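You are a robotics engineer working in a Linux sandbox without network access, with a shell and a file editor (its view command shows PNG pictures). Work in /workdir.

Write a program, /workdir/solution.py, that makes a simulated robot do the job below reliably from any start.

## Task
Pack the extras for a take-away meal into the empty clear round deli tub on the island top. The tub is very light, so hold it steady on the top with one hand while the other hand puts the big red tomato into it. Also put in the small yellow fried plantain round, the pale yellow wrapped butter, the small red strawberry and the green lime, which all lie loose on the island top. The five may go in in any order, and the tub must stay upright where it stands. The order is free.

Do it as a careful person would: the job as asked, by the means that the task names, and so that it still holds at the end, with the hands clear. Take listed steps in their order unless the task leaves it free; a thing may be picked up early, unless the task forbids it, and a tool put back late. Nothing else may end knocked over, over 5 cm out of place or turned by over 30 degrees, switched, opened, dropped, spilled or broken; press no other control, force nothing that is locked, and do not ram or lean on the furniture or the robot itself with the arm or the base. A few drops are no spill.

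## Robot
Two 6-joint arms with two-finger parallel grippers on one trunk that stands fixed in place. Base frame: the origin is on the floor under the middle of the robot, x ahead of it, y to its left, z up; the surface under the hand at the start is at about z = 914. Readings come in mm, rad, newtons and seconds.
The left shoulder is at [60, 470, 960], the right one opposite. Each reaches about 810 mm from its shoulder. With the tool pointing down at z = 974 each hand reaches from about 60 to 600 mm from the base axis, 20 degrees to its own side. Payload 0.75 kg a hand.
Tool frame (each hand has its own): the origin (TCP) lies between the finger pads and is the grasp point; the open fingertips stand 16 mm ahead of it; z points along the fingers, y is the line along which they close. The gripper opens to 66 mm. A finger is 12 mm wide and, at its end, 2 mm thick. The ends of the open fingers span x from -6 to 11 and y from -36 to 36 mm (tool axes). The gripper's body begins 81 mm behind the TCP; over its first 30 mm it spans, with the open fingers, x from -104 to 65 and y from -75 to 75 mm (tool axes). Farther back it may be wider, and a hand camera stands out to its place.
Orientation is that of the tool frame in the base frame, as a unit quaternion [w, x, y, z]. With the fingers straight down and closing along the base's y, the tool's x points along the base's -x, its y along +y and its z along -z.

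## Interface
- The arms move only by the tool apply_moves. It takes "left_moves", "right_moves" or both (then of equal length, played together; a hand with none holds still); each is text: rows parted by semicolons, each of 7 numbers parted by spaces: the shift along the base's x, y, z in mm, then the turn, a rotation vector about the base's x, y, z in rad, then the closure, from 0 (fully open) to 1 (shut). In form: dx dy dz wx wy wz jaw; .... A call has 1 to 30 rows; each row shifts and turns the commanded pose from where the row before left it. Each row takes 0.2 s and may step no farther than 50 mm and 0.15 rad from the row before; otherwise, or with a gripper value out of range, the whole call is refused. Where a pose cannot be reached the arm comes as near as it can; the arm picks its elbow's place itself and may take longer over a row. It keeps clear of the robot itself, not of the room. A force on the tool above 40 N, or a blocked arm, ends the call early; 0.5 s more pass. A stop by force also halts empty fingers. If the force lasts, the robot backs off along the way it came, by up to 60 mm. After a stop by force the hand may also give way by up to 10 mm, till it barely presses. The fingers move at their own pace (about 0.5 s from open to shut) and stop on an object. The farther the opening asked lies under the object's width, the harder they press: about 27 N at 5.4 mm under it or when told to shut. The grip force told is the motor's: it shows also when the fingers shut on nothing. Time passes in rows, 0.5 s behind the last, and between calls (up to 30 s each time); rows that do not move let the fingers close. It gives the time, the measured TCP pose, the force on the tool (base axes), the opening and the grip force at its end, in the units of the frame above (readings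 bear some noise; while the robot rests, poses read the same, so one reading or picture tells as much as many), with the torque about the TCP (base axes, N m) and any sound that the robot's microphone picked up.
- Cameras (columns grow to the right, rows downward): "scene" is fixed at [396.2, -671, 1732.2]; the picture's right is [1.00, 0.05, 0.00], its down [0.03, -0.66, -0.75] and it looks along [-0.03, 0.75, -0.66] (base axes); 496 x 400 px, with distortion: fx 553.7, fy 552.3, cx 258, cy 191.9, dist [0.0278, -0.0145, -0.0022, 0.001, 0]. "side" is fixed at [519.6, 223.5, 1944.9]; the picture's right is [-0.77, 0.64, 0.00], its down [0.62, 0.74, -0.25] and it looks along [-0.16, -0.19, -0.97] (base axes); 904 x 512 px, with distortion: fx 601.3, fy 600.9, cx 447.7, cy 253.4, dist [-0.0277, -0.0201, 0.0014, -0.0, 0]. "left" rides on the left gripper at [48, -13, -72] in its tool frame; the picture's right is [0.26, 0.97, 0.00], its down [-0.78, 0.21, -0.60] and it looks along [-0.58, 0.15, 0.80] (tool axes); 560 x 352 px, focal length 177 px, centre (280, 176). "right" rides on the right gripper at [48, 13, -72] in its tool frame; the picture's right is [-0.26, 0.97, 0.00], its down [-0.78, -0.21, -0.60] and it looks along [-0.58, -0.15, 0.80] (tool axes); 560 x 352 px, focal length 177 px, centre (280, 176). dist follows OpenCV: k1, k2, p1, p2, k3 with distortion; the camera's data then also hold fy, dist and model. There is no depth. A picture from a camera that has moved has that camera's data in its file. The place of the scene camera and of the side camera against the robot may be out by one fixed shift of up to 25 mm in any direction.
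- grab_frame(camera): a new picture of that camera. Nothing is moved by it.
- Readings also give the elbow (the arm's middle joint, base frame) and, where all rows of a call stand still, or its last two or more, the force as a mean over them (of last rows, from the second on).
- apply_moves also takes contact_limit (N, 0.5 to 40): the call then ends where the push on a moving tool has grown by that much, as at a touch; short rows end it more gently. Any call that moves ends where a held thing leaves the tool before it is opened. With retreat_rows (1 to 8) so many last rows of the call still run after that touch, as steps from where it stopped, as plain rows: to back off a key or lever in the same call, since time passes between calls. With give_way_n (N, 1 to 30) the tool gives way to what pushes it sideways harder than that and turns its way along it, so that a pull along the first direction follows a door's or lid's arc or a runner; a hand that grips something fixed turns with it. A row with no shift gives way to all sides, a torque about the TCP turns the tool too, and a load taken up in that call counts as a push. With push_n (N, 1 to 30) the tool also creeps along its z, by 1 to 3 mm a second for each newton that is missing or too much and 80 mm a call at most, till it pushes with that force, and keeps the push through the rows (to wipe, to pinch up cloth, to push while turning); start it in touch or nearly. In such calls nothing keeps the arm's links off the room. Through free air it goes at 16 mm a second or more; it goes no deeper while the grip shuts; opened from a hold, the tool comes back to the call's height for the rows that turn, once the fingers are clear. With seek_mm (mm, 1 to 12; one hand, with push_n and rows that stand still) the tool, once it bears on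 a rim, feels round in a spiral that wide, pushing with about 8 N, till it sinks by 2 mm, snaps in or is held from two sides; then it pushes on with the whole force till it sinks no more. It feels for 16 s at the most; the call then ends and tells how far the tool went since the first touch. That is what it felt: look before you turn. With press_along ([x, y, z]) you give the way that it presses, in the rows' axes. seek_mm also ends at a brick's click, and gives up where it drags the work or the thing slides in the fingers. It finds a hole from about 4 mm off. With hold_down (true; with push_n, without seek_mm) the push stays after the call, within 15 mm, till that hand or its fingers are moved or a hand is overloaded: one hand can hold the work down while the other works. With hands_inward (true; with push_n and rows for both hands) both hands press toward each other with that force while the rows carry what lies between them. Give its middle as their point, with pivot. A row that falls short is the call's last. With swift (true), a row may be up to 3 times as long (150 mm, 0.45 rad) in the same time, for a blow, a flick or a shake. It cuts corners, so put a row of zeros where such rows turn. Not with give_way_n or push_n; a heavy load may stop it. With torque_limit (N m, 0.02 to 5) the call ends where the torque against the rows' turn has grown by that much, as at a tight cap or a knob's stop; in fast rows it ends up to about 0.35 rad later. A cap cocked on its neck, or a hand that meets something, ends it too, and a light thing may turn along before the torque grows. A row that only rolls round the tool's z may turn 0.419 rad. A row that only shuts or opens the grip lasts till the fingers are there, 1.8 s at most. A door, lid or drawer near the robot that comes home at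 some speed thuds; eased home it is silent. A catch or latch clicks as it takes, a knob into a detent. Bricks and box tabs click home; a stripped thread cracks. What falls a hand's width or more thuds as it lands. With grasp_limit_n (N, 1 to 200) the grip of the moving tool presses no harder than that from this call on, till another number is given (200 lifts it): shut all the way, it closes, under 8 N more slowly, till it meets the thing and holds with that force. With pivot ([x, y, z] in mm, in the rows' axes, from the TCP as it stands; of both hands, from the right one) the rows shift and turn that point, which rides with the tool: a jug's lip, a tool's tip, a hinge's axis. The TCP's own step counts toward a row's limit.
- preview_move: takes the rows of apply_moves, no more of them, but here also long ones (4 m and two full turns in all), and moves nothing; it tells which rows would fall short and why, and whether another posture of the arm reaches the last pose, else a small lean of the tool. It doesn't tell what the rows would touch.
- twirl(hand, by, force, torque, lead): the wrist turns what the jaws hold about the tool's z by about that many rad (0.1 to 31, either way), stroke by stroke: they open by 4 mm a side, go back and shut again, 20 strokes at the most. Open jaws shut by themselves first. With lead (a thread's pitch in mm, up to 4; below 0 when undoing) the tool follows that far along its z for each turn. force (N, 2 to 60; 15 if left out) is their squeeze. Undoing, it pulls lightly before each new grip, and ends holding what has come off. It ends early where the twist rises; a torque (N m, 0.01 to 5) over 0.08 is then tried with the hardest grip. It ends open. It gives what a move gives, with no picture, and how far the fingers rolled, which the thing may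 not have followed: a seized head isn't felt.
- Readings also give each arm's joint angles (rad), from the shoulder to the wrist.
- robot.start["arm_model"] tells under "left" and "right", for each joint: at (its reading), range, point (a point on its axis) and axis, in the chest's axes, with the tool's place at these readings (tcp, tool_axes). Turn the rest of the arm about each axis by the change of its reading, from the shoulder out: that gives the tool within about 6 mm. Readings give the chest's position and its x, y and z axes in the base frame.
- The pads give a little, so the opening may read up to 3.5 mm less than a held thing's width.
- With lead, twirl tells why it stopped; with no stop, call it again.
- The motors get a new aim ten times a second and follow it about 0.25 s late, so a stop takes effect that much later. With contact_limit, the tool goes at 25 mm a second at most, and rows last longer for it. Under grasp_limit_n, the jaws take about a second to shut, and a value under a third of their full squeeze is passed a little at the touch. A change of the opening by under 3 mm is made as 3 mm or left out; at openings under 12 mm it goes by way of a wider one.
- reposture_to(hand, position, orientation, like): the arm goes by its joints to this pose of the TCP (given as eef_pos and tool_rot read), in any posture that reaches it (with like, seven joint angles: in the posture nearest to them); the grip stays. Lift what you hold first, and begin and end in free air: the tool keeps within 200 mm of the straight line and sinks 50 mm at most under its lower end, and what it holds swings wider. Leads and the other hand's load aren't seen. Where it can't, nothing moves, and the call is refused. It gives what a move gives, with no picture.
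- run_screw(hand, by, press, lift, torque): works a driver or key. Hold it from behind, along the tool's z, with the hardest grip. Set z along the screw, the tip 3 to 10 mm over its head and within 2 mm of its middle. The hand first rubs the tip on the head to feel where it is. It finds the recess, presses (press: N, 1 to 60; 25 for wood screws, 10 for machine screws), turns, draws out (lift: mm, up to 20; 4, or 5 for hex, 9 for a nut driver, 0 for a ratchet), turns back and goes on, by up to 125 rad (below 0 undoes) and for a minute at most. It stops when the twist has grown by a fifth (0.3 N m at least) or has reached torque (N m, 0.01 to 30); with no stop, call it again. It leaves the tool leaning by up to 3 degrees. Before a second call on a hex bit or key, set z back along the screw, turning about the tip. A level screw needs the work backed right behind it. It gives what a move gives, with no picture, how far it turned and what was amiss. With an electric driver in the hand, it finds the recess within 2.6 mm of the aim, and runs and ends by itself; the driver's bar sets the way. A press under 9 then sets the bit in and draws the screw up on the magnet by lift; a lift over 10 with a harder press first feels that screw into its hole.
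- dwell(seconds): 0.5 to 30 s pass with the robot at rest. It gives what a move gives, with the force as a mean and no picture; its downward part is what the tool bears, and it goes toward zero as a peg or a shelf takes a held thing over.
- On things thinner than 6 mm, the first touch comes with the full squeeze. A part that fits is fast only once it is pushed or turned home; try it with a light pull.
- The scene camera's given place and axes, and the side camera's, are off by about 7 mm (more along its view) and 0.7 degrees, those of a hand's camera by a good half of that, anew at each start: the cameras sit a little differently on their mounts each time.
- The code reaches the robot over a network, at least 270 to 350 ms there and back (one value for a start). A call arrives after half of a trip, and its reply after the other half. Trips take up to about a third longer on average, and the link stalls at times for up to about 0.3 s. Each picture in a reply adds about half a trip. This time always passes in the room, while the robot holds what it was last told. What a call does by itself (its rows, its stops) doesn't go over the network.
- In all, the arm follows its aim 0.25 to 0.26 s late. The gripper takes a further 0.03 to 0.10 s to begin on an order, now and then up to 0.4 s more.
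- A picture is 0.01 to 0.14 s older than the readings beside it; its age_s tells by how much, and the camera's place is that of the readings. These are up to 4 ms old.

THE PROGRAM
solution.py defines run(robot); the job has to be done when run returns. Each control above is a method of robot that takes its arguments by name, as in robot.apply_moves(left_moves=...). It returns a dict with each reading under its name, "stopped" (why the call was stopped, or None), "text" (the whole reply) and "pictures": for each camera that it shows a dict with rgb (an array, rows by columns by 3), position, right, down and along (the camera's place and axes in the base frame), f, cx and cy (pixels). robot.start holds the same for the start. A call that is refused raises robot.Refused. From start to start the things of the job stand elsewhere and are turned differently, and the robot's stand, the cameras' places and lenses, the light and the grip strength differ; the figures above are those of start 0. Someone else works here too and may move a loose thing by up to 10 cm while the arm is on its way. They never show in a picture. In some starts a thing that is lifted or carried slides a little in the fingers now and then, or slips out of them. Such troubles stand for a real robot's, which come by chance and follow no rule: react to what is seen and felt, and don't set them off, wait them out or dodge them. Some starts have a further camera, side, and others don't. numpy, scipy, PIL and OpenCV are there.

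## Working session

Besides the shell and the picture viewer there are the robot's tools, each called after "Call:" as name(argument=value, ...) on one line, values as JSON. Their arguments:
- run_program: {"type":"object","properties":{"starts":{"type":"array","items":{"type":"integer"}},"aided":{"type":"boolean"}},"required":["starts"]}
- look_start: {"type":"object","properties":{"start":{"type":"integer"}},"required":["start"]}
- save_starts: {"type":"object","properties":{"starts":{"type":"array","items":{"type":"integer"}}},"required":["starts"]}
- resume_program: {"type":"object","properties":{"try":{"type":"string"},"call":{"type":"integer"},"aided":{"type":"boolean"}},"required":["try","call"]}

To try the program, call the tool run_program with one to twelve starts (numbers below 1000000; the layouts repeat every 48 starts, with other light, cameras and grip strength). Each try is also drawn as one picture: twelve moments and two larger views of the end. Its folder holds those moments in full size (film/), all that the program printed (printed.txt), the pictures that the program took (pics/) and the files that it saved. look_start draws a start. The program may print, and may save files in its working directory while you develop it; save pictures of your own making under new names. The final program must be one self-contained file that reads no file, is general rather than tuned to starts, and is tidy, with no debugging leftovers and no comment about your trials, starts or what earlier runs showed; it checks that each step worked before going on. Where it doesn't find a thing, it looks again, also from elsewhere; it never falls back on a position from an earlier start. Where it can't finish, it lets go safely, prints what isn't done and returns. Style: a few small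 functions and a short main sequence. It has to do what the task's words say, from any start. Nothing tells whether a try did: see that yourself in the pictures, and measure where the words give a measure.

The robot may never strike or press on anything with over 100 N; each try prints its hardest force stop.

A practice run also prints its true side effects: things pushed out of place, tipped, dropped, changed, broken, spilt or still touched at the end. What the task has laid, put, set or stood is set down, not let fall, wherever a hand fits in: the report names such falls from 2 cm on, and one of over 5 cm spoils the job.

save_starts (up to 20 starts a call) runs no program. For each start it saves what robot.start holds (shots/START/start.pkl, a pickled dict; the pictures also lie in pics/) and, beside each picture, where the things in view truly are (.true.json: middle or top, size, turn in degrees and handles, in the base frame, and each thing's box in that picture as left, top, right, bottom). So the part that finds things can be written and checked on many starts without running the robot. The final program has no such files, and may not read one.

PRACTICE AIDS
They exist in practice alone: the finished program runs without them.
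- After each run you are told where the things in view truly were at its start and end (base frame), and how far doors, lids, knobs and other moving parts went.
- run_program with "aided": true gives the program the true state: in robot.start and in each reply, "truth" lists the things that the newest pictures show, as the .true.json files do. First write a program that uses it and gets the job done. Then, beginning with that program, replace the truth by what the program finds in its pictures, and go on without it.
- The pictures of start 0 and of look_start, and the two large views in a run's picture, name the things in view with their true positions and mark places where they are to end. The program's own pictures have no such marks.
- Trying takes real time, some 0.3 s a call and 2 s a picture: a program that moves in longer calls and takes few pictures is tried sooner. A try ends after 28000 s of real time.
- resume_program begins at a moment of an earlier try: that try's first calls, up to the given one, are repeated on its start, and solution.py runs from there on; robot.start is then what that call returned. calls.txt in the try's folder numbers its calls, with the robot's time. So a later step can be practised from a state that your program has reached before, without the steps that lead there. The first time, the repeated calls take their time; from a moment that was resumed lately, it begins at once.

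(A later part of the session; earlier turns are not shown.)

```bash
cd /workdir/dev; cat core.py
```

```text
"""Pack a strawberry, a tomato, butter, a lime and a plantain round into a clear deli tub.

The arms' readings are too rough for the narrow tub, so the veins of the stone top serve as a map: each
picture of a hand's camera is placed on it, and that tells where the hand truly is. The foods are found by
colour and size, the tub by the rings that it draws over the veins. The five only just fit, so each is lowered
to the lowest free place by the wall. After any setback the hands are freed and the top is surveyed anew.
Lengths are in mm and angles in rad, in the base frame; a frame or pose is a 4 x 4 matrix.
"""
import itertools

import cv2
import numpy as np
from scipy.optimize import least_squares
from scipy.spatial.transform import Rotation

TOP = 914.0                                   # height of the island top
MAP_X, MAP_Y = 150, -650                      # first cell of the map, which has 1 mm a cell and its rows along x
MAP_ROWS, MAP_COLS = 700, 1300
UP = np.array([0.0, 0.0, 1.0])
STRETCHED, REACH = 606, 578                   # shoulder to wrist with the arm straight, and as far as is used
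WRIST = 200                                   # wrist to TCP
FLOOR, RIM = TOP + 5, TOP + 78                # the tub
FOOT_RADIUS, RIM_RADIUS, WALL = 44, 55, 3     # its outline and the thickness of its wall
ON_TOP = np.array([15, 15, 1, 0.1, 0.1, 3])   # doubt in the place (mm) and turn (rad) of a food
IN_TUB = np.array([12, 12, 12, 0.4, 0.4, 0.4])
TALLEST = TOP + 62                            # no loose food stands higher
TOUR = [(270, 120, 1120, 0.15), (410, 110, 1110, 0.35), (490, 200, 1100, 0.55), (290, 340, 1120, 0.15)]   # with leans
HOPELESS = 30                                 # a plan that costs more is not tried


class Setback(Exception):
    """A step did not work."""


# ---------------------------------------------------------------- geometry

def turn(vector):
    return Rotation.from_rotvec(vector).as_matrix()


def turn_of(matrix):
    return Rotation.from_matrix(matrix).as_rotvec()


def pose(place, axes):
    result = np.zeros(np.shape(axes)[:-2] + (4, 4))
    result[..., :3, :3], result[..., :3, 3], result[..., 3, 3] = axes, place, 1
    return result


def raised(frame, height):
    return pose(frame[..., :3, 3] + np.multiply.outer(height, UP), frame[..., :3, :3])


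def apart(frame, other):
    """The level distance between two frames."""
    return np.linalg.norm(frame[:2, 3] - other[:2, 3])


def step_between(frame, other):
    """The shift and the turn from one frame to the other."""
    return np.r_[other[:3, 3] - frame[:3, 3], turn_of(other[:3, :3] @ frame[:3, :3].T)]


def placed(frame, points):
    """Points given in a frame, or in each of many, in the base frame."""
    return points @ np.swapaxes(frame[..., :3, :3], -1, -2) + frame[..., None, :3, 3]


def tool_axes(angles):
    """Fingers down, yawed by the third angle and leaned toward x and y by the first two."""
    angles = np.asarray(angles, float)
    return turn(angles[..., [1, 0, 2]] * [1, -1, 0]) @ turn(angles * UP) * [-1, 1, -1]


def tool_angles(axes):
    """The inverse of tool_axes."""
    lean = axes[:2, 2] / np.sinc(np.arccos(np.clip(-axes[2, 2], -1, 1)) / np.pi)
    side = turn([-lean[1], lean[0], 0]) @ axes[:, 1]
    return np.r_[lean, np.arctan2(-side[0], side[1])]


def yaw_of(frames):
    return np.arctan2(-frames[:, 0, 1], frames[:, 1, 1])


def circle(count):
    angles = 2 * np.pi * np.arange(count) / count
    return np.c_[np.cos(angles), np.sin(angles)]


def search(cost, low, high):
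    """The values between these bounds with the least cost, and that cost."""
    random, low, high = np.random.default_rng(0), np.array(low, float), np.array(high, float)
    tries = random.uniform(low, high, (8, 300, len(low)))
    costs = np.concatenate([cost(batch) for batch in tries])
    best, least = np.vstack(tries)[costs.argsort()[:24]], np.sort(costs)[:24]
    for spread in np.geomspace(0.08, 0.004, 24):
        tries = np.clip(best + spread * (high - low) * random.normal(size=(10, *best.shape)), low, high)
        costs = np.vstack([cost(np.vstack(tries)).reshape(10, -1), least])
        best, least = np.concatenate([tries, best[None]])[costs.argmin(0), np.arange(24)], costs.min(0)
    return best[least.argmin()], least.min()


# ---------------------------------------------------------------- pictures

def blurred(image, mask, sigma):
    """A blur that draws only on the pixels of the mask."""
    return cv2.GaussianBlur(image * mask, (0, 0), sigma) / (cv2.GaussianBlur(mask, (0, 0), sigma) + 1e-4)


def despeckled(mask, size):
    return cv2.morphologyEx(np.uint8(mask), cv2.MORPH_OPEN, np.ones((size, size)))


def warped(image, warp, shape):
    return cv2.warpPerspective(image, warp, shape[::-1], flags=cv2.INTER_LINEAR | cv2.WARP_INVERSE_MAP)


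class View:
    """A picture, its camera's pose and what each pixel shows."""

    def __init__(self, picture):
        self.lens = np.array([[picture["f"], 0, picture["cx"] - 0.5],
                              [0, picture.get("fy", picture["f"]), picture["cy"] - 0.5], [0, 0, 1]])
        self.rgb = cv2.undistort(np.ascontiguousarray(picture["rgb"]), self.lens,
                                 np.array(picture.get("dist", [0] * 5), float))
        axes = turn(turn_of(np.c_[picture["right"], picture["down"], picture["along"]]))
        self.pose = pose(picture["position"], axes)
        soft = cv2.GaussianBlur(self.rgb.astype(np.float32), (0, 0), 0.9)
        level = soft.mean(2)
        low, high = np.percentile(level[level > 0.5 * np.percentile(level, 95)], [30, 80])
        white = np.median(soft[(level >= low) & (level <= high)], 0)
        light, a, b = cv2.split(cv2.cvtColor(np.minimum(0.75 * soft / white, 1), cv2.COLOR_RGB2LAB))
        self.chroma, self.hue = np.hypot(a, b), np.degrees(np.arctan2(b, a))
        self.dark = despeckled((light < 42) & (self.chroma < 14), 5)
        coloured = despeckled((self.chroma > 13) | (b - a > 7), 3)
        self.stone = 1 - cv2.dilate(self.dark | coloured, np.ones((7, 7)))
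        self.grey = np.log(self.rgb.astype(np.float32).mean(2) + 8)

    def pixels(self, points):
        seen = (points - self.pose[:3, 3]) @ self.pose[:3, :3] @ self.lens.T
        return seen[..., :2] / np.maximum(seen[..., 2:], 1e-3)

    def rays(self, pixels):
        rays = np.c_[pixels, np.ones(len(pixels))] @ np.linalg.inv(self.lens).T @ self.pose[:3, :3].T
        return rays / np.linalg.norm(rays, axis=1)[:, None]

    def ground(self, pixels, height=TOP):
        rays = self.rays(pixels)
        return self.pose[:3, 3] + rays * (height - self.pose[2, 3]) / rays[:, 2:]

    def flat(self, step=1):
        """The picture laid onto the top as map cells, and a weight for each cell."""
        x, y = np.ogrid[MAP_X:MAP_X + MAP_ROWS:step, MAP_Y:MAP_Y + MAP_COLS:step]
        eye, axes = self.pose[:3, 3], self.pose[:3, :3]
        warp = self.lens @ axes.T @ np.c_[[0, step, 0], [step, 0, 0], [MAP_X, MAP_Y, TOP] - eye]
        grey, stone = (warped(image, warp, (x.size, y.size)) for image in (self.grey, self.stone))
        depth = (x - eye[0]) * axes[0, 2] + (y - eye[1]) * axes[1, 2] + (TOP - eye[2]) * axes[2, 2]
        grain = depth ** 2 / self.lens[0, 0] / (eye[2] - TOP)
        usable = (depth > 10) & (grain < 5) & (np.hypot(x - eye[0], y - eye[1]) < 3 * (eye[2] - TOP))
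        return grey, np.float32(stone * usable / np.maximum(grain, 1.5) ** 2)


def match_patches(image, mask, reference, known, half, reach, stride):
    """Cells of the image and where their patches lie in the reference."""
    size = 2 * half + 1
    enough = (cv2.blur(mask, (size, size)) > 0.8) & (cv2.blur(known, (size, size)) > 0.5)
    padded = np.pad(reference, reach)
    pairs = []
    for i, j in np.argwhere(enough[half:-half:stride, half:-half:stride]) * stride:
        fit = cv2.matchTemplate(padded[i:i + size + 2 * reach, j:j + size + 2 * reach],
                                image[i:i + size, j:j + size], cv2.TM_CCORR_NORMED)
        _, best, _, (u, v) = cv2.minMaxLoc(fit)
        if best > 0.55 and 0 < u < 2 * reach and 0 < v < 2 * reach:
            before, after = fit[[v - 1, v], [u, u - 1]], fit[[v + 1, v], [u, u + 1]]
            peak = np.array([v, u]) + (after - before) / (2 * (2 * best - after - before) + 1e-9)
            pairs.append([[i, j], [i, j] + peak - reach])
    return np.reshape(pairs, (-1, 2, 2)) + half


def nudged(frame, change):
    """A frame shifted and turned; the turn is given in mm at a lever of 200 mm."""
    return pose(frame[:3, 3] + change[:3], turn(change[3:] / 200) @ frame[:3, :3])


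class TopMap:
    """The veins of the stone top, by which any picture of it can be placed."""

    def __init__(self):
        self.total = np.zeros((MAP_ROWS, MAP_COLS), np.float32)
        self.weight = np.zeros((MAP_ROWS, MAP_COLS), np.float32)
        self.bare = np.zeros((MAP_ROWS, MAP_COLS), np.uint8)

    def add(self, view):
        grey, weight = view.flat()
        mask = np.float32(weight > 0)
        weight = weight * cv2.blur(mask, (15, 15)) ** 4
        self.total += weight * (grey - blurred(grey, mask, 25))
        self.weight += weight
        self.known = np.float32(self.weight > 0)
        self.grey = self.total / (self.weight + 1e-9)
        self.veins = (blurred(self.grey, self.known, 1.2) - blurred(self.grey, self.known, 6)) * self.known

    def place(self, view, doubt=90):
        """Correct the view's pose; gives its matched pixels and their places, or None."""
        guess = view.pose
        for step, half, reach, stride, slack in ((2, 12, doubt // 2, 8, 5), (1, 18, 10, 16, 1.5), (1, 16, 4, 14, 1)):
            grey, weight = view.flat(step)
            mask = np.float32(weight > 0)
            veins = (blurred(grey, mask, max(1.2 / step, 0.9)) - blurred(grey, mask, 6 / step)) * mask
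            reference = cv2.resize(self.veins, None, fx=1 / step, fy=1 / step, interpolation=cv2.INTER_AREA)
            pairs = match_patches(veins, mask, reference, self.known[::step, ::step], half, reach, stride)
            pairs = step * pairs + [MAP_X, MAP_Y]
            agree = cv2.findHomography(pairs[:, 0], pairs[:, 1], cv2.RANSAC, slack)[1] if len(pairs) > 11 else None
            if agree is None or agree.sum() < (12 if step > 1 else 30):
                view.pose = guess
                return None
            seen, places = np.insert(pairs[agree.ravel() > 0], 2, TOP, axis=2).transpose(1, 0, 2)
            pixels, before = view.pixels(seen), view.pose

            def misfit(change):
                view.pose = nudged(before, change)
                return np.r_[(view.ground(pixels) - places)[:, :2].ravel(), change / 40]

            misfit(least_squares(misfit, np.zeros(6), loss="soft_l1", f_scale=0.5).x)
        for i, j in np.int32(places[:, :2] - [MAP_X, MAP_Y]):
            self.bare[i - 15:i + 15, j - 15:j + 15] = 1
        return pixels, places


def adjust(scene, views, matches, read_places):
    """Fit the scene camera's pose so that the hand views agree with it and with the arms' readings."""
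    pairs = [(pixels[::1 + len(pixels) // 120], scene.pixels(places[::1 + len(pixels) // 120]))
             for pixels, places in matches]
    cameras = [scene, *views]
    before = [camera.pose for camera in cameras]

    def misfit(changes):
        for camera, frame, change in zip(cameras, before, changes.reshape(-1, 6)):
            camera.pose = nudged(frame, change)
        return np.concatenate([(view.pixels(scene.ground(other)) - own).ravel()
                               for view, (own, other) in zip(views, pairs)]
                              + [(view.pose[:3, 3] - place) / 8 for view, place in zip(views, read_places)]
                              + [changes[:3] / 40])

    misfit(least_squares(misfit, np.zeros(6 * len(cameras)), loss="soft_l1").x)


# ---------------------------------------------------------------- arms

class Arm:
    """One arm: its kinematics, the lag of its soft joints and where its hand truly is."""

    JOINTS = [0, 1, 3, 4, 5, 6]
    SAG = np.array([0, 48, 35, 0, -80, 0]) * 1e-6         # rad for each mm of lever
    FRICTION = np.array([3, 3, 7, 3.7, 5.5, 3.5]) * 1e-3  # rad
    LOAD_FRICTION = np.array([0, 30, 9, 0, 0, 0]) * 1e-6  # rad for each mm of lever

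    def __init__(self, robot, side):
        self.robot, self.side = robot, side
        model, chest = robot.start["arm_model"][side], np.array(robot.start["chest position"])
        self.home, self.limits, self.points, self.axes = (
            np.array(model[key])[self.JOINTS] for key in ("at", "range", "point", "axis"))
        self.points = self.points + chest
        self.shoulder = self.points[1]
        self.home_pose = pose(model["tcp"] + chest, turn(turn_of(np.transpose(model["tool_axes"]))))
        self.slack = np.zeros(6)       # for each joint, the side from which its friction is taken up
        self.jaw, self.force = 0.0, 5
        self.error = np.eye(4)         # the true pose against the one read
        self.outward = np.sign(self.shoulder[1])
        self.load = self.grip = None   # the food in the hand, and its frame in tool axes
        self.note(robot.start)
        first = View(robot.start["pictures"][side])
        self.mount = self.told_mount = np.linalg.inv(self.read) @ first.pose
        self.brightest = first.rgb.max(2)
        self.fit_mount(first)

    def note(self, reply):
        """Take over the readings of a reply."""
        axes = Rotation.from_quat(np.roll(reply[self.side + "_tool_rot"], -1)).as_matrix()
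        self.read = pose(reply[self.side + "_eef_pos"], axes)
        self.joints = self.solve(self.read, np.array(reply[self.side + "_joint angles"])[self.JOINTS])
        self.width = reply[self.side + "_gripper_width"]

    def true(self, frame):
        return pose(frame[..., :3, 3] + self.error[:3, 3], frame[..., :3, :3] @ self.error[:3, :3])

    def as_read(self, frame):
        return pose(frame[..., :3, 3] - self.error[:3, 3], frame[..., :3, :3] @ self.error[:3, :3].T)

    @property
    def pose(self):
        return self.true(self.read)

    def forward(self, joints):
        """The tool's pose at these joint angles, and its Jacobian."""
        frame, axes, points = np.eye(4), [], []
        for spin, axis, point in zip(turn(self.axes * (joints - self.home)[:, None]), self.axes, self.points):
            axes.append(frame[:3, :3] @ axis)
            points.append(frame[:3, :3] @ point + frame[:3, 3])
            frame = frame @ pose(point - spin @ point, spin)
        frame = frame @ self.home_pose
        return frame, np.vstack([np.cross(axes, frame[:3, 3] - points).T, 200 * np.transpose(axes)])

    def solve(self, target, joints, fine=False):
        """The joint angles for a pose. Fine moves leave the shoulder still and lean the tool a little instead."""
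        weights = np.repeat([1, 0.15 if fine else 1], 3)
        for _ in range(40):
            frame, jacobian = self.forward(joints)
            miss = weights * np.repeat([1, 200], 3) * step_between(frame, target)
            jacobian = weights[:, None] * jacobian * [1, not fine, 1, 1, 1, 1]
            step = np.linalg.solve(jacobian.T @ jacobian + 4 * np.eye(6), jacobian.T @ miss)
            joints = np.clip(joints + step * 0.3 / max(np.abs(step).max(), 0.3), *self.limits.T)
            if np.abs(step).max() < 1e-4:
                break
        return joints

    def lag(self, joints):
        """How far each joint sags under its command, and how far its friction lets it trail."""
        lever = self.forward(joints)[1][2]
        return self.SAG * lever, self.FRICTION + self.LOAD_FRICTION * np.abs(lever)

    def aim(self, joints):
        """The command that leaves the soft joints at these angles."""
        sag, band = self.lag(joints)
        return self.forward(joints + sag + self.slack * band)[0]

    def strain(self, frames):
        """How far poses lie beyond the arm's reach or its wrist's easy range; 0 within them."""
        frames = self.as_read(frames)
        wrist = frames[:, :3, 3] - WRIST * frames[:, :3, 2] - self.shoulder
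        span = np.linalg.norm(wrist, axis=1)
        side = np.cross(UP, wrist) / np.hypot(*wrist.T[:2])[:, None]
        stoop = turn(side * np.arccos(np.minimum(span / STRETCHED, 1))[:, None])
        forearm = np.einsum("nij,nj->ni", stoop, wrist) / span[:, None]
        hinge = np.cross(forearm, frames[:, :3, 2])
        bend = np.arccos(np.clip((forearm * frames[:, :3, 2]).sum(1), -1, 1))
        twist = np.arctan2((hinge * np.cross(forearm, side)).sum(1), (hinge * side).sum(1))
        roll = np.arctan2((hinge * frames[:, :3, 0]).sum(1), (hinge * frames[:, :3, 1]).sum(1))
        roll += 2 * np.pi * np.round((np.arctan2(wrist[:, 1], wrist[:, 0]) - yaw_of(frames) - roll) / (2 * np.pi))
        beyond = np.maximum([0.35 - bend, bend - 2.1, np.abs(twist) - 1.3, np.abs(roll) - 2.8], 0)
        return np.maximum(span - REACH, 0) + np.maximum(220 - span, 0) + 100 * beyond.sum(0)

    def within_reach(self, frame):
        """The pose, leaned away from the shoulder as far as the arm's length asks."""
        place, axes = self.as_read(frame)[:3, 3], self.as_read(frame)[:3, :3]
        span, spin = np.linalg.norm(place - self.shoulder), np.cross(axes[:, 2], place - self.shoulder)
        allowed = np.arccos(np.clip((span ** 2 + WRIST ** 2 - (REACH + 2) ** 2) / (2 * WRIST * span), -1, 1))
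        excess = max(np.arccos(axes[:, 2] @ (place - self.shoulder) / span) - allowed, 0)
        return self.true(pose(place, turn(excess * spin / np.linalg.norm(spin)) @ axes))

    def path(self, end, pace):
        """Poses on the straight way from here to the end, so many mm apart."""
        ends = np.array([np.r_[frame[:3, 3], tool_angles(frame[:3, :3])] for frame in (self.pose, end)])
        change = ends[1] - ends[0]
        steps = np.linspace(*ends, 2 + int(max(np.linalg.norm(change[:3]) / pace, np.linalg.norm(change[3:]) / 0.1)))
        return [self.within_reach(frame) for frame in pose(steps[1:, :3], tool_axes(steps[1:, 3:]))]

    def rows(self, target, pace, fine):
        """The rows that lead to a pose, with the joints' lag allowed for."""
        joints, aims = self.joints, [self.aim(self.joints)]
        for frame in self.path(target, min(pace, 16) if self.load else pace):
            before, joints = joints, self.solve(self.as_read(frame), joints, fine)
            self.slack = np.clip(self.slack + (joints - before) / 0.003, -1, 1) * [1, not fine, 1, 1, 1, 1]
            aims.append(self.aim(joints))
        return [step_between(last, aim) for last, aim in zip(aims, aims[1:])]

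    def move(self, target, pace=30, fine=False):
        """Go straight to a pose, by so many mm a row. Friction alone can stop a stretched arm; it then goes on."""
        for _ in range(4):
            stopped = self.send(self.rows(target, pace, fine))
            if not stopped:
                return
            if np.linalg.norm(self.read[:3] @ [0, 0, -WRIST, 1] - self.shoulder) < 530:
                break
        raise Setback(stopped)

    def rise(self, height, **options):
        if height > 2:
            self.move(raised(self.pose, height), **options)

    def hover(self, target, height=28):
        """Come to a place above a pose from which fine moves reach it."""
        above = self.solve(self.as_read(raised(target, height)), self.solve(self.as_read(target), self.joints), True)
        self.move(self.true(self.forward(above)[0]), 20)

    def lower(self, target, press=12):
        """Come down on a pose, or press by so many mm on what is in the way; gives the height that is left."""
        left, pressed = self.pose[2, 3] - target[2, 3], 0
        for _ in range(8):
            if pressed > press or left < 2.5 and apart(self.pose, target) < 2.5:
                break
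            step = min(9, press + 2 - pressed)
            before, asked = left, (left - step) * (left > step + 2)
            self.move(raised(target, asked), 7, True)
            left = self.pose[2, 3] - target[2, 3]
            pressed = max(left - asked, 0) + pressed * (before - left < 3)
        if pressed > max(press, 8):
            self.send([np.r_[(pressed - 8) * UP, 0, 0, 0]])
        return left

    def send(self, rows, **options):
        """Play rows; gives why they were stopped, if they were."""
        lines = []
        for row in rows:
            parts = int(max(np.linalg.norm(row[:3]) / 49, np.linalg.norm(row[3:]) / 0.145)) + 1
            lines += [" ".join(f"{value:.5f}" for value in (*row / parts, self.jaw))] * parts
        for first in range(0, len(lines), 30):
            try:
                reply = self.robot.apply_moves(**{self.side + "_moves": ";".join(lines[first:first + 30])}, **options)
            except self.robot.Refused as refusal:
                raise Setback(refusal) from None
            self.note(reply)
            if reply["stopped"]:
                self.slack = np.clip(-np.divide(*self.lag(self.joints)), -1, 1)
                if "left the tool" in reply["stopped"]:
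                    food, self.load = self.load, None
                    raise Setback(f"the {food.name if food else 'tub'} slipped from the fingers")
                return reply["stopped"]

    def open_to(self, width):
        for force in (12, 14, 17):
            if width == 66 and 62.9 < self.width < 65.5:   # the jaws make no step under 3 mm, so they take a run-up
                self.jaw = 0.12
                self.send([np.zeros(6)], grasp_limit_n=force)
        self.jaw = float(np.clip(1 - width / 66, 0, 1))
        self.send([np.zeros(6)], grasp_limit_n=self.force)

    def fit_mount(self, view):
        """Place the camera on the hand by the corners of the open fingertips."""
        self.brightest = np.maximum(self.brightest, view.rgb.max(2))
        near = np.sign(self.mount[1, 3])
        tips = np.array([[8, 33.5 * near, 16], [8, -33.5 * near, 16]])
        before, view.pose = view.pose, self.told_mount
        found = []
        for pixel, way in zip(view.pixels(tips), ([-near, -1], [0.3 * near, -1])):
            corner = np.int32(pixel) - 30
            patch = cv2.resize(self.brightest[corner[1]:corner[1] + 76, corner[0]:corner[0] + 60], None, fx=4, fy=4)
            dark = np.uint8(patch < np.mean(np.percentile(patch, [2, 85])))
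            _, labels, stats, _ = cv2.connectedComponentsWithStats(dark)
            finger = np.argwhere(labels == 1 + stats[1:, 4].argmax())[:, ::-1]
            found.append(corner + (finger[finger @ way > (finger @ way).max() - 1.5].mean(0) + 0.5) / 4 - 0.5)
        rays = view.rays(np.array(found))
        across = np.eye(3) - rays[:, :, None] * rays[:, None, :]
        place = np.linalg.lstsq(across.sum(0), np.einsum("nij,nj->i", across, tips), rcond=None)[0]
        if np.linalg.norm(place - self.told_mount[:3, 3]) < 20:
            self.mount = pose(place, self.mount[:3, :3])
        view.pose = before

    def snap(self):
        """A picture of the hand's camera."""
        view = View(self.robot.grab_frame(camera=self.side)["pictures"][self.side])
        if self.width > 65.5:
            self.fit_mount(view)
        view.pose = self.pose @ self.mount
        return view

    def trust(self, view):
        """Correct the readings by a picture that was placed on the map."""
        hand = view.pose @ np.linalg.inv(self.mount)
        self.error = pose(hand[:3, 3] - self.read[:3, 3], self.read[:3, :3].T @ hand[:3, :3])
```

```bash
cd /workdir/dev; cat find.py; cat sim2.py; cat e7.py; ls; ls ../runs | tail -40
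```

```text
# ---------------------------------------------------------------- finding things

def on_map(frame):
    return 0 < frame[0, 3] - MAP_X < MAP_ROWS and 0 < frame[1, 3] - MAP_Y < MAP_COLS


def over_tub(frame, tub):
    return np.linalg.norm(frame[:2, 3] - tub) < RIM_RADIUS - 8 and frame[2, 3] < RIM + 50


class Food:
    """One of the five, as an ellipsoid of known size and colour."""

    def __init__(self, name, half, hues, chroma, flat, depth, force, snug):
        self.name, self.half, self.hues, self.chroma = name, np.array(half), hues, chroma
        self.flat = flat                           # its underside, from round (0) to flat (1)
        self.in_hand = np.array([1.5, 0, depth])   # where its middle is held, in tool axes
        self.force = force                         # the grip that holds it without harm, N
        self.snug = snug                           # how far lying low in the tub counts over being let go low
        self.oblong = half[1] > 1.2 * half[0]      # then it takes the least room on end, its thin side to the wall
        self.frame, self.packed, self.tries, self.lookalikes = None, False, 0, []

    def mask(self, view):
        return despeckled((view.hue > self.hues[0]) & (view.hue < self.hues[1]) & (view.chroma > self.chroma), 3)

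    def offness(self, frame, view, rays):
        """How far rays pass from the middle; 1 is on the outline."""
        rays = rays @ frame[:3, :3] / self.half
        eye = (view.pose[:3, 3] - frame[:3, 3]) @ frame[:3, :3] / self.half
        along = np.minimum(rays @ eye, 0)
        return np.sqrt(np.maximum(eye @ eye - along ** 2 / (rays ** 2).sum(-1), 0))

    def agreement(self, frame, views):
        """Near 1 where the views show its colour inside this outline and none around it."""
        total = weight = 0.0
        for view in views:
            pixels = np.argwhere(view.dark[::3, ::3] == 0) * 3
            off, own = self.offness(frame, view, view.rays(pixels[:, ::-1])), self.mask(view)[tuple(pixels.T)]
            inside, around = own[off < 0.75], own[(off > 1.25) & (off < 1.6)]
            if len(inside) > 1 and len(around) > 1:
                share = min(np.sqrt(len(inside) / 20), 1)
                total, weight = total + share * (inside.mean() - around.mean()), weight + share
        return total / (weight + 0.1 * len(views))

    def sightings(self, views, tub):
        """Frames on the top or in the tub that fit a patch of its colour, each with its agreement."""
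        for view in views:
            _, _, stats, middles = cv2.connectedComponentsWithStats(self.mask(view))
            for (area, middle), height in itertools.product(zip(stats[1:, 4], middles[1:]), (0, 20, 40, 60)):
                frame = pose(view.ground(middle[None], TOP + self.half[2] + height)[0], np.eye(3))
                sight = frame[:3, 3] - view.pose[:3, 3]
                depth = max(sight @ view.pose[:3, 2], 0)
                radius = np.sqrt(area / np.pi * depth ** 3 / np.linalg.norm(sight)) / view.lens[0, 0]
                beside = on_map(frame) and np.linalg.norm(frame[:2, 3] - tub) > FOOT_RADIUS + self.half[0] - 4
                if (0.7 < radius / self.half.mean() < 1.35 and (over_tub(frame, tub) or beside and not height)
                        and all(apart(frame, other) > 40 for other in self.lookalikes)):
                    yield frame, self.agreement(frame, views)

    def note_lookalikes(self, views, tub):
        """Remember other things of its colour and size, so as never to take one of them for it."""
        self.lookalikes = [frame for frame, agreement in self.sightings(views, tub)
                           if agreement > 0.45 and apart(frame, self.frame) > 130 and not over_tub(frame, tub)]

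    def strayed(self, views, tub):
        """Whether the views show it outside the tub."""
        return any(agreement > 0.6 and not over_tub(frame, tub) for frame, agreement in self.sightings(views, tub))

    def find(self, views, tub):
        """Find it anew, or where it was last; gives whether the views show it."""
        frame, around = self.frame, tub if self.frame is None else self.frame[:2, 3]
        found, agreement = max(self.sightings(views, tub), default=(None, 0),
                               key=lambda seen: seen[1] - np.linalg.norm(seen[0][:2, 3] - around) / 2000)
        if agreement > (0.4 if frame is None else max(self.agreement(frame, views) + 0.15, 0.4)):
            frame = found
        if frame is not None and over_tub(frame, tub):
            frame = self.fit([frame], views, IN_TUB)
        elif frame is not None:
            upright = pose([*frame[:2, 3], TOP + self.half[2]], np.eye(3))
            toppled = pose([*frame[:2, 3], TOP + self.half[0]], turn([0, np.pi / 2, 0]))
            frame = self.fit([upright, toppled] if self.tries > 1 else [upright], views, ON_TOP)
        seen = frame is not None and self.agreement(frame, views) > 0.33
        if seen or not self.packed:
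            self.frame, self.packed = frame if seen else None, seen and over_tub(frame, tub)
        return seen

    def outline(self, frame, view):
        """Rays along the edge of its patch of colour, and which of them have bare stone beside them."""
        _, labels = cv2.connectedComponents(self.mask(view))
        pixels = np.argwhere(labels)
        votes = labels[tuple(pixels[self.offness(frame, view, view.rays(pixels[:, ::-1])) < 1].T)]
        if len(votes) < 12:
            return np.zeros((0, 3)), np.zeros(0, bool)
        patch = np.uint8(labels == np.bincount(votes).argmax())
        edge = cv2.findContours(patch, cv2.RETR_EXTERNAL, cv2.CHAIN_APPROX_NONE)[0][0][::2, 0]
        hiding = (view.dark > 0) | (view.chroma > 13) & (cv2.dilate(patch, np.ones((7, 7))) == 0)
        hiding = cv2.dilate(np.uint8(hiding), np.ones((9, 9)), borderValue=1)
        return view.rays(edge), hiding[edge[:, 1], edge[:, 0]] == 0

    def fit(self, frames, views, doubt):
        """Shift and turn one of these frames, the first by preference, onto the outlines by about the doubt."""
        outlines = [(view, *self.outline(frames[0], view)) for view in views]

        def moved(change, frame):
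            return pose(frame[:3, 3] + change[:3], turn(change[3:]) @ frame[:3, :3])

        def misfit(change, frame):
            parts = [change / doubt]
            for view, rays, free in outlines:
                miss = (self.offness(moved(change, frame), view, rays) - 1) * self.half.mean()
                miss = np.where(free, miss, np.maximum(miss, 0))
                parts.append(np.arcsinh(miss / 1.5) * np.sqrt(8 / (len(miss) + 10)))
            return np.concatenate(parts)

        fits = [(least_squares(misfit, np.r_[np.zeros(5), yaw * doubt[5] / 3], x_scale=doubt, args=[frame]), frame)
                for frame in frames for yaw in (-0.8, 0.8)]
        best, frame = min(fits, key=lambda fit: fit[0].cost * (1 if fit[1] is frames[0] else 1.2))
        return moved(best.x, frame)


def menu():
    """The five in the order of packing."""
    return [Food("strawberry", (12.5, 12.5, 12.5), (10, 60), 20, flat=0.6, depth=8, force=5, snug=0.25),
            Food("tomato", (29, 29, 25), (10, 60), 20, flat=0.15, depth=11, force=8, snug=0.45),
            Food("butter", (24, 36, 28), (88, 113), 7, flat=0.6, depth=3, force=11, snug=0.8),
            Food("lime", (21.5, 23.5, 20), (113, 145), 18, flat=0, depth=8, force=8, snug=0.8),
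            Food("plantain", (19.5, 19.5, 15), (60, 93), 12, flat=1, depth=9, force=7, snug=0.8)]


def tub_evidence(view, top):
    """For each map cell, how well a tub standing there explains where the view differs from the map."""
    grey, weight = view.flat()
    mask = np.float32((weight > 0) & (top.known > 0))
    rest = blurred(grey - top.grey, mask, 1.5)
    sure = cv2.erode(mask, np.ones((5, 5))) / (1 + (cv2.GaussianBlur(top.veins ** 2, (0, 0), 2) / 0.04 ** 2))
    slopes = np.dstack(np.gradient(rest)) * sure[..., None]
    eye = view.pose[:3, 3] - [MAP_X, MAP_Y, TOP]
    evidence = np.zeros((MAP_ROWS, MAP_COLS), np.float32)
    for radius, height in ((RIM_RADIUS, RIM - TOP), (FOOT_RADIUS, 0)):
        grow = eye[2] / (eye[2] - height)
        warp = np.array([[grow, 0, eye[1] * (1 - grow)], [0, grow, eye[0] * (1 - grow)], [0, 0, 1]])
        level = np.pad(np.clip(warped(slopes, warp, evidence.shape), -0.012, 0.012), ((60, 60), (60, 60), (0, 0)))
        for arc in circle(80).reshape(10, 8, 2):
            edge = 0
            for way in np.float32(arc):
                i, j = np.int32(np.round(60 + radius * way))
                slope = level[i:i + MAP_ROWS, j:j + MAP_COLS]
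                edge = edge + slope[..., 0] * way[0] + slope[..., 1] * way[1]
            evidence += np.maximum(edge, -0.5 * edge) / 0.04
    return evidence - cv2.blur(evidence, (25, 25))
import os,sys,time
os.environ['OMP_NUM_THREADS']=os.environ['OPENBLAS_NUM_THREADS']='1'
import numpy as np
PK={}; exec(open('pk2.py').read().split("if __name__=='__main__'")[0].replace("exec(open('pk.py').read().split(\"if __name__\")[0])",open('pk.py').read().split("if __name__")[0]),PK)
exec(open('p1.py').read().split("if __name__")[0])
exec(open(sys.argv[1]).read())
cv2.setNumThreads(1)
np.set_printoptions(precision=0,suppress=True,linewidth=220)
KEY=dict(tomato='T',strawberry='S',butter='B',plantain='P',lime='L')
def body(food,frame,tub):
    F=frame@pose([0,0,-3 if food.name=='butter' else 0],turn(UP*np.pi/2) if food.name=='butter' else np.eye(3))
    return F[:3,3]-[*tub,TOP],F[:3,:3]
def unbody(food,c,r,tub):
    return pose(c+[*tub,TOP],r)@np.linalg.inv(pose([0,0,-3 if food.name=='butter' else 0],turn(UP*np.pi/2) if food.name=='butter' else np.eye(3)))
TOPPLED=0; SEED=0; MU=0.8; ORDER='STBLP'
import pickle,copy
def simulate(s):
    arms,foods,tub=setup(s); rng=np.random.default_rng(s+SEED)
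    byk={KEY[f.name]:f for f in foods}; names,C,R_=[],[],[]; mem={}; info=[]
    if TOPPLED:
        f=byk['B']; f.frame=pose([*f.frame[:2,3],TOP+24],f.frame[:3,:3]@turn([0,rng.choice([-1,1])*np.pi/2,0]))
    cache='/tmp/st_%d_%d.pkl'%(s,SEED)
    for k in ORDER:
        f=byk[k]
        if k in 'ST' and os.path.exists(cache):
            names,C,R_,mem=pickle.load(open(cache,'rb'))
            for kk,cc,rr in zip(names,C,R_): byk[kk].frame=unbody(byk[kk],cc,rr,tub)
            continue
        H=relief(tub,[g for g in foods if g is not f])
        plans={a:plan_grasp(a,f,H) for a in arms}; costs={a:plans[a][1] for a in arms}
        reaches={a:costs[a]<min(costs.values())+8 for a in arms}
        job=Job.__new__(Job); job.arms,job.foods,job.tub=arms,foods,tub
        arm=min(arms,key=lambda a:job.lowering(a,f).best()[2]+8*(not reaches[a])); other=arms[arm is arms[0]]
        grasp,cost=plans[arm]; hand=' '
        if not reaches[arm]:
            hand='*'; g2=plans[other][0]; other.load=f; other.grip=np.linalg.inv(g2)@f.frame; other.read=g2
            ho=plan_handover(other,arm,H,np.pad(np.ones((450,700),np.uint8),((100,150),(300,300))))
            if other.strain(ho[None])[0]>1: hand='!'
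            f.frame=ho@other.grip; other.load=None
            grasp,cost=plan_grasp(arm,f,H)
        grip=np.linalg.inv(grasp)@f.frame; low=Lowering(arm,f,grip,tub,H)
        tool,gap,c=low.best(None)
        c0,r0=body(f,tool@grip,tub); c0=c0+np.r_[rng.normal(size=2)*2.5,0]
        r0=turn(rng.normal(size=3)*0.12)@r0
        if k=='B' and rng.integers(2): r0=r0@turn(UP*np.pi)
        for _ in range(30):
            W=PK['SH'][k]@r0.T+c0; rr=np.hypot(*W.T[:2]); d=np.where(W[:,2]<78,rr-PK['rad'](W[:,2]),-9); j=d.argmax()
            if d[j]<0.2: break
            c0[:2]-=W[j,:2]/rr[j]*0.5
        PK['HI']={kk:(PK['SH'][kk]@q.T@PK['D'].T).max(0)+PK['D']@c for kk,c,q in zip(names,C,R_)}
        c0[2]=max(c0[2],min(PK['rest'](k,r0,c0[:2],names,C,R_),c0[2]+12))
        names.append(k); C.append(c0.copy()); R_.append(r0); mem=PK['dem'](names,C,R_,MU,mem=mem)
        for kk,cc,rr in zip(names,C,R_): byk[kk].frame=unbody(byk[kk],cc,rr,tub)
        if k=='T': pickle.dump((names,C,R_,mem),open(cache,'wb'))
        if k=='B':
            L=tool@grip; u=(L[:2,3]-tub)/np.linalg.norm(L[:2,3]-tub)
            info.append('%s%s gcost%3.0f glean%3.0f | lean%3.0f yaw%4.0f pitch%3.0f face%3.0f opp%4.0f r%2.0f z%3.0f strain%2.0f > r%2.0f z%2.0f'%(arm.side[0],hand,cost,np.degrees(np.arccos(-grasp[2,2])),np.degrees(np.arccos(-tool[2,2])),np.degrees(yaw_of(tool[None])[0]),
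                np.degrees(np.arcsin(abs(L[2,1]))),np.degrees(np.arccos(abs(L[:2,0]@u))),np.degrees(np.arccos(-u@C[1][:2]/np.hypot(*C[1][:2]))),np.hypot(*c0[:2]),c0[2],arm.strain(tool[None])[0],np.hypot(*C[-1][:2]),C[-1][2]))
    z={k:(c+r@[0,0,6*(k=='B')])[2] for k,c,r in zip(names,C,R_)}
    print('%2d'%s,[int(np.linalg.norm(tub-a.shoulder[:2])) for a in arms],' | '.join(info),'||',np.array([z[k] for k in 'BLP']),flush=True)
    return [z[k] for k in 'BLP']
for x in sys.argv[3:]: exec(open(x).read() if x.endswith('.py') else x)
out=np.array([simulate(s) for s in eval(sys.argv[2])])
print('MEAN',out.mean(0),'mean max %.1f'%out.max(1).mean(),'max pct 25/50/75/90/100',np.percentile(out.max(1),[25,50,75,90,100]))
# releases in the tub: asked - reached; end states
import pickle,sys,glob,re,numpy as np
np.set_printoptions(precision=0,suppress=True,linewidth=220)
J={}; E=[]
for run in sorted(sum([glob.glob('/workdir/runs/'+a+'*') for a in sys.argv[1:]],[]),key=lambda r:(r.split('_')[0],int(r.split('start')[1]))):
    start,C=pickle.load(open(run+'/calls.pkl','rb'))
    L=open(run+'/log.txt').read().split('\n')
    food=None
    for k,l in enumerate(L):
        if '== pack' in l: food=l.split()[-1]
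        if '-- put_in' in l:
            for m in L[k+1:]:
                g=re.search(r'jaw \w+ ([\d.]+) -> ([\d.]+)',m)
                if g: J.setdefault(food,[]).append(round(float(g[1])-float(g[2]),1)); break
                if '--' in m or '==' in m: break
    T=C[-1][3]; tub=np.array([*T['deli tub']['centre'][:2],914])
    out=run.split('/')[-1].replace('start','')
    zs=[]
    for f in ('strawberry','tomato','butter','lime','plantain'):
        p=np.array(T[f]['centre'])-tub; zs.append(p[2])
        out+=' | %s r%2.0f b%4.0f z%2.0f'%(f[0],np.hypot(*p[:2]),np.degrees(np.arctan2(p[1],p[0])),p[2])+(' t%3d'%T[f]['tilt'] if f[0] in 'bp' else '')
    E.append((max(zs),out,zs))
for f in J: print(f,sorted(J[f]))
for z,o,_ in sorted(E)[::-1][:22]: print(o)
Z=np.array([e[2] for e in E]); print(len(Z),'mean',Z.mean(0),'sd',Z.std(0)); print('max',np.sort(Z.max(1)))
a.py
b.py
base_0_0.8_24.pkl
base_1_0.8_24.pkl
build.sh
butter_pts.npy
c.py
common.py
core.py
d1.py
d2.py
d3.py
d4.py
d5.py
d6.py
d7.py
d8.py
d9.py
debug.py
e.py
e10.py
e11.py
e2.py
e3.py
e4.py
e5.py
e6.py
e7.py
e8.py
e9.py
end1.png
endview.py
final.py
final_023.py
final_028.py
find.py
h1.py
h2.py
h3.py
hull_butter.npy
job.py
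job1.sh
kin.py
lg.py
m.py
m1.py
m2.py
m3.py
n0.txt
n1.txt
o0.txt
o1.txt
o2.txt
oa.txt
ob.txt
old1
old2
old3
old4
old5
old6
orders.py
p0.txt
p1.py
p1.txt
p2.py
pk.py
pk2.py
pk3.py
pk4.py
pk5.py
plan.py
q1.py
q2.py
q3.py
q4.py
q5.py
q6.py
q7.py
q7b.py
q8.py
q9.py
s1.py
s116.png
scan.sh
sim.py
sim2.py
sq.py
sv.sh
t1.py
t10.py
t11.py
t12.py
t13.py
t13m.py
t14.py
t2.py
t3.py
t4.py
t5.py
t6.py
t7.py
t8.py
t9.py
v.py
v2.py
va.py
vb.py
vis.py
w.sh
x1.py
028_start140
028_start141
028_start142
028_start143
028_start144
028_start146
028_start147
028_start148
028_start152
028_start159
028_start161
028_start164
029_start170
029_start175
029_start180
029_start185
029_start189
029_start192
029_start194
029_start196
029_start200
029_start207
029_start209
029_start212
030_start196
031_start196
033_start170
033_start189
033_start192
033_start212
034_start170
034_start180
034_start189
034_start192
034_start196
034_start200
034_start212
034_start214
034_start219
034_start260
```

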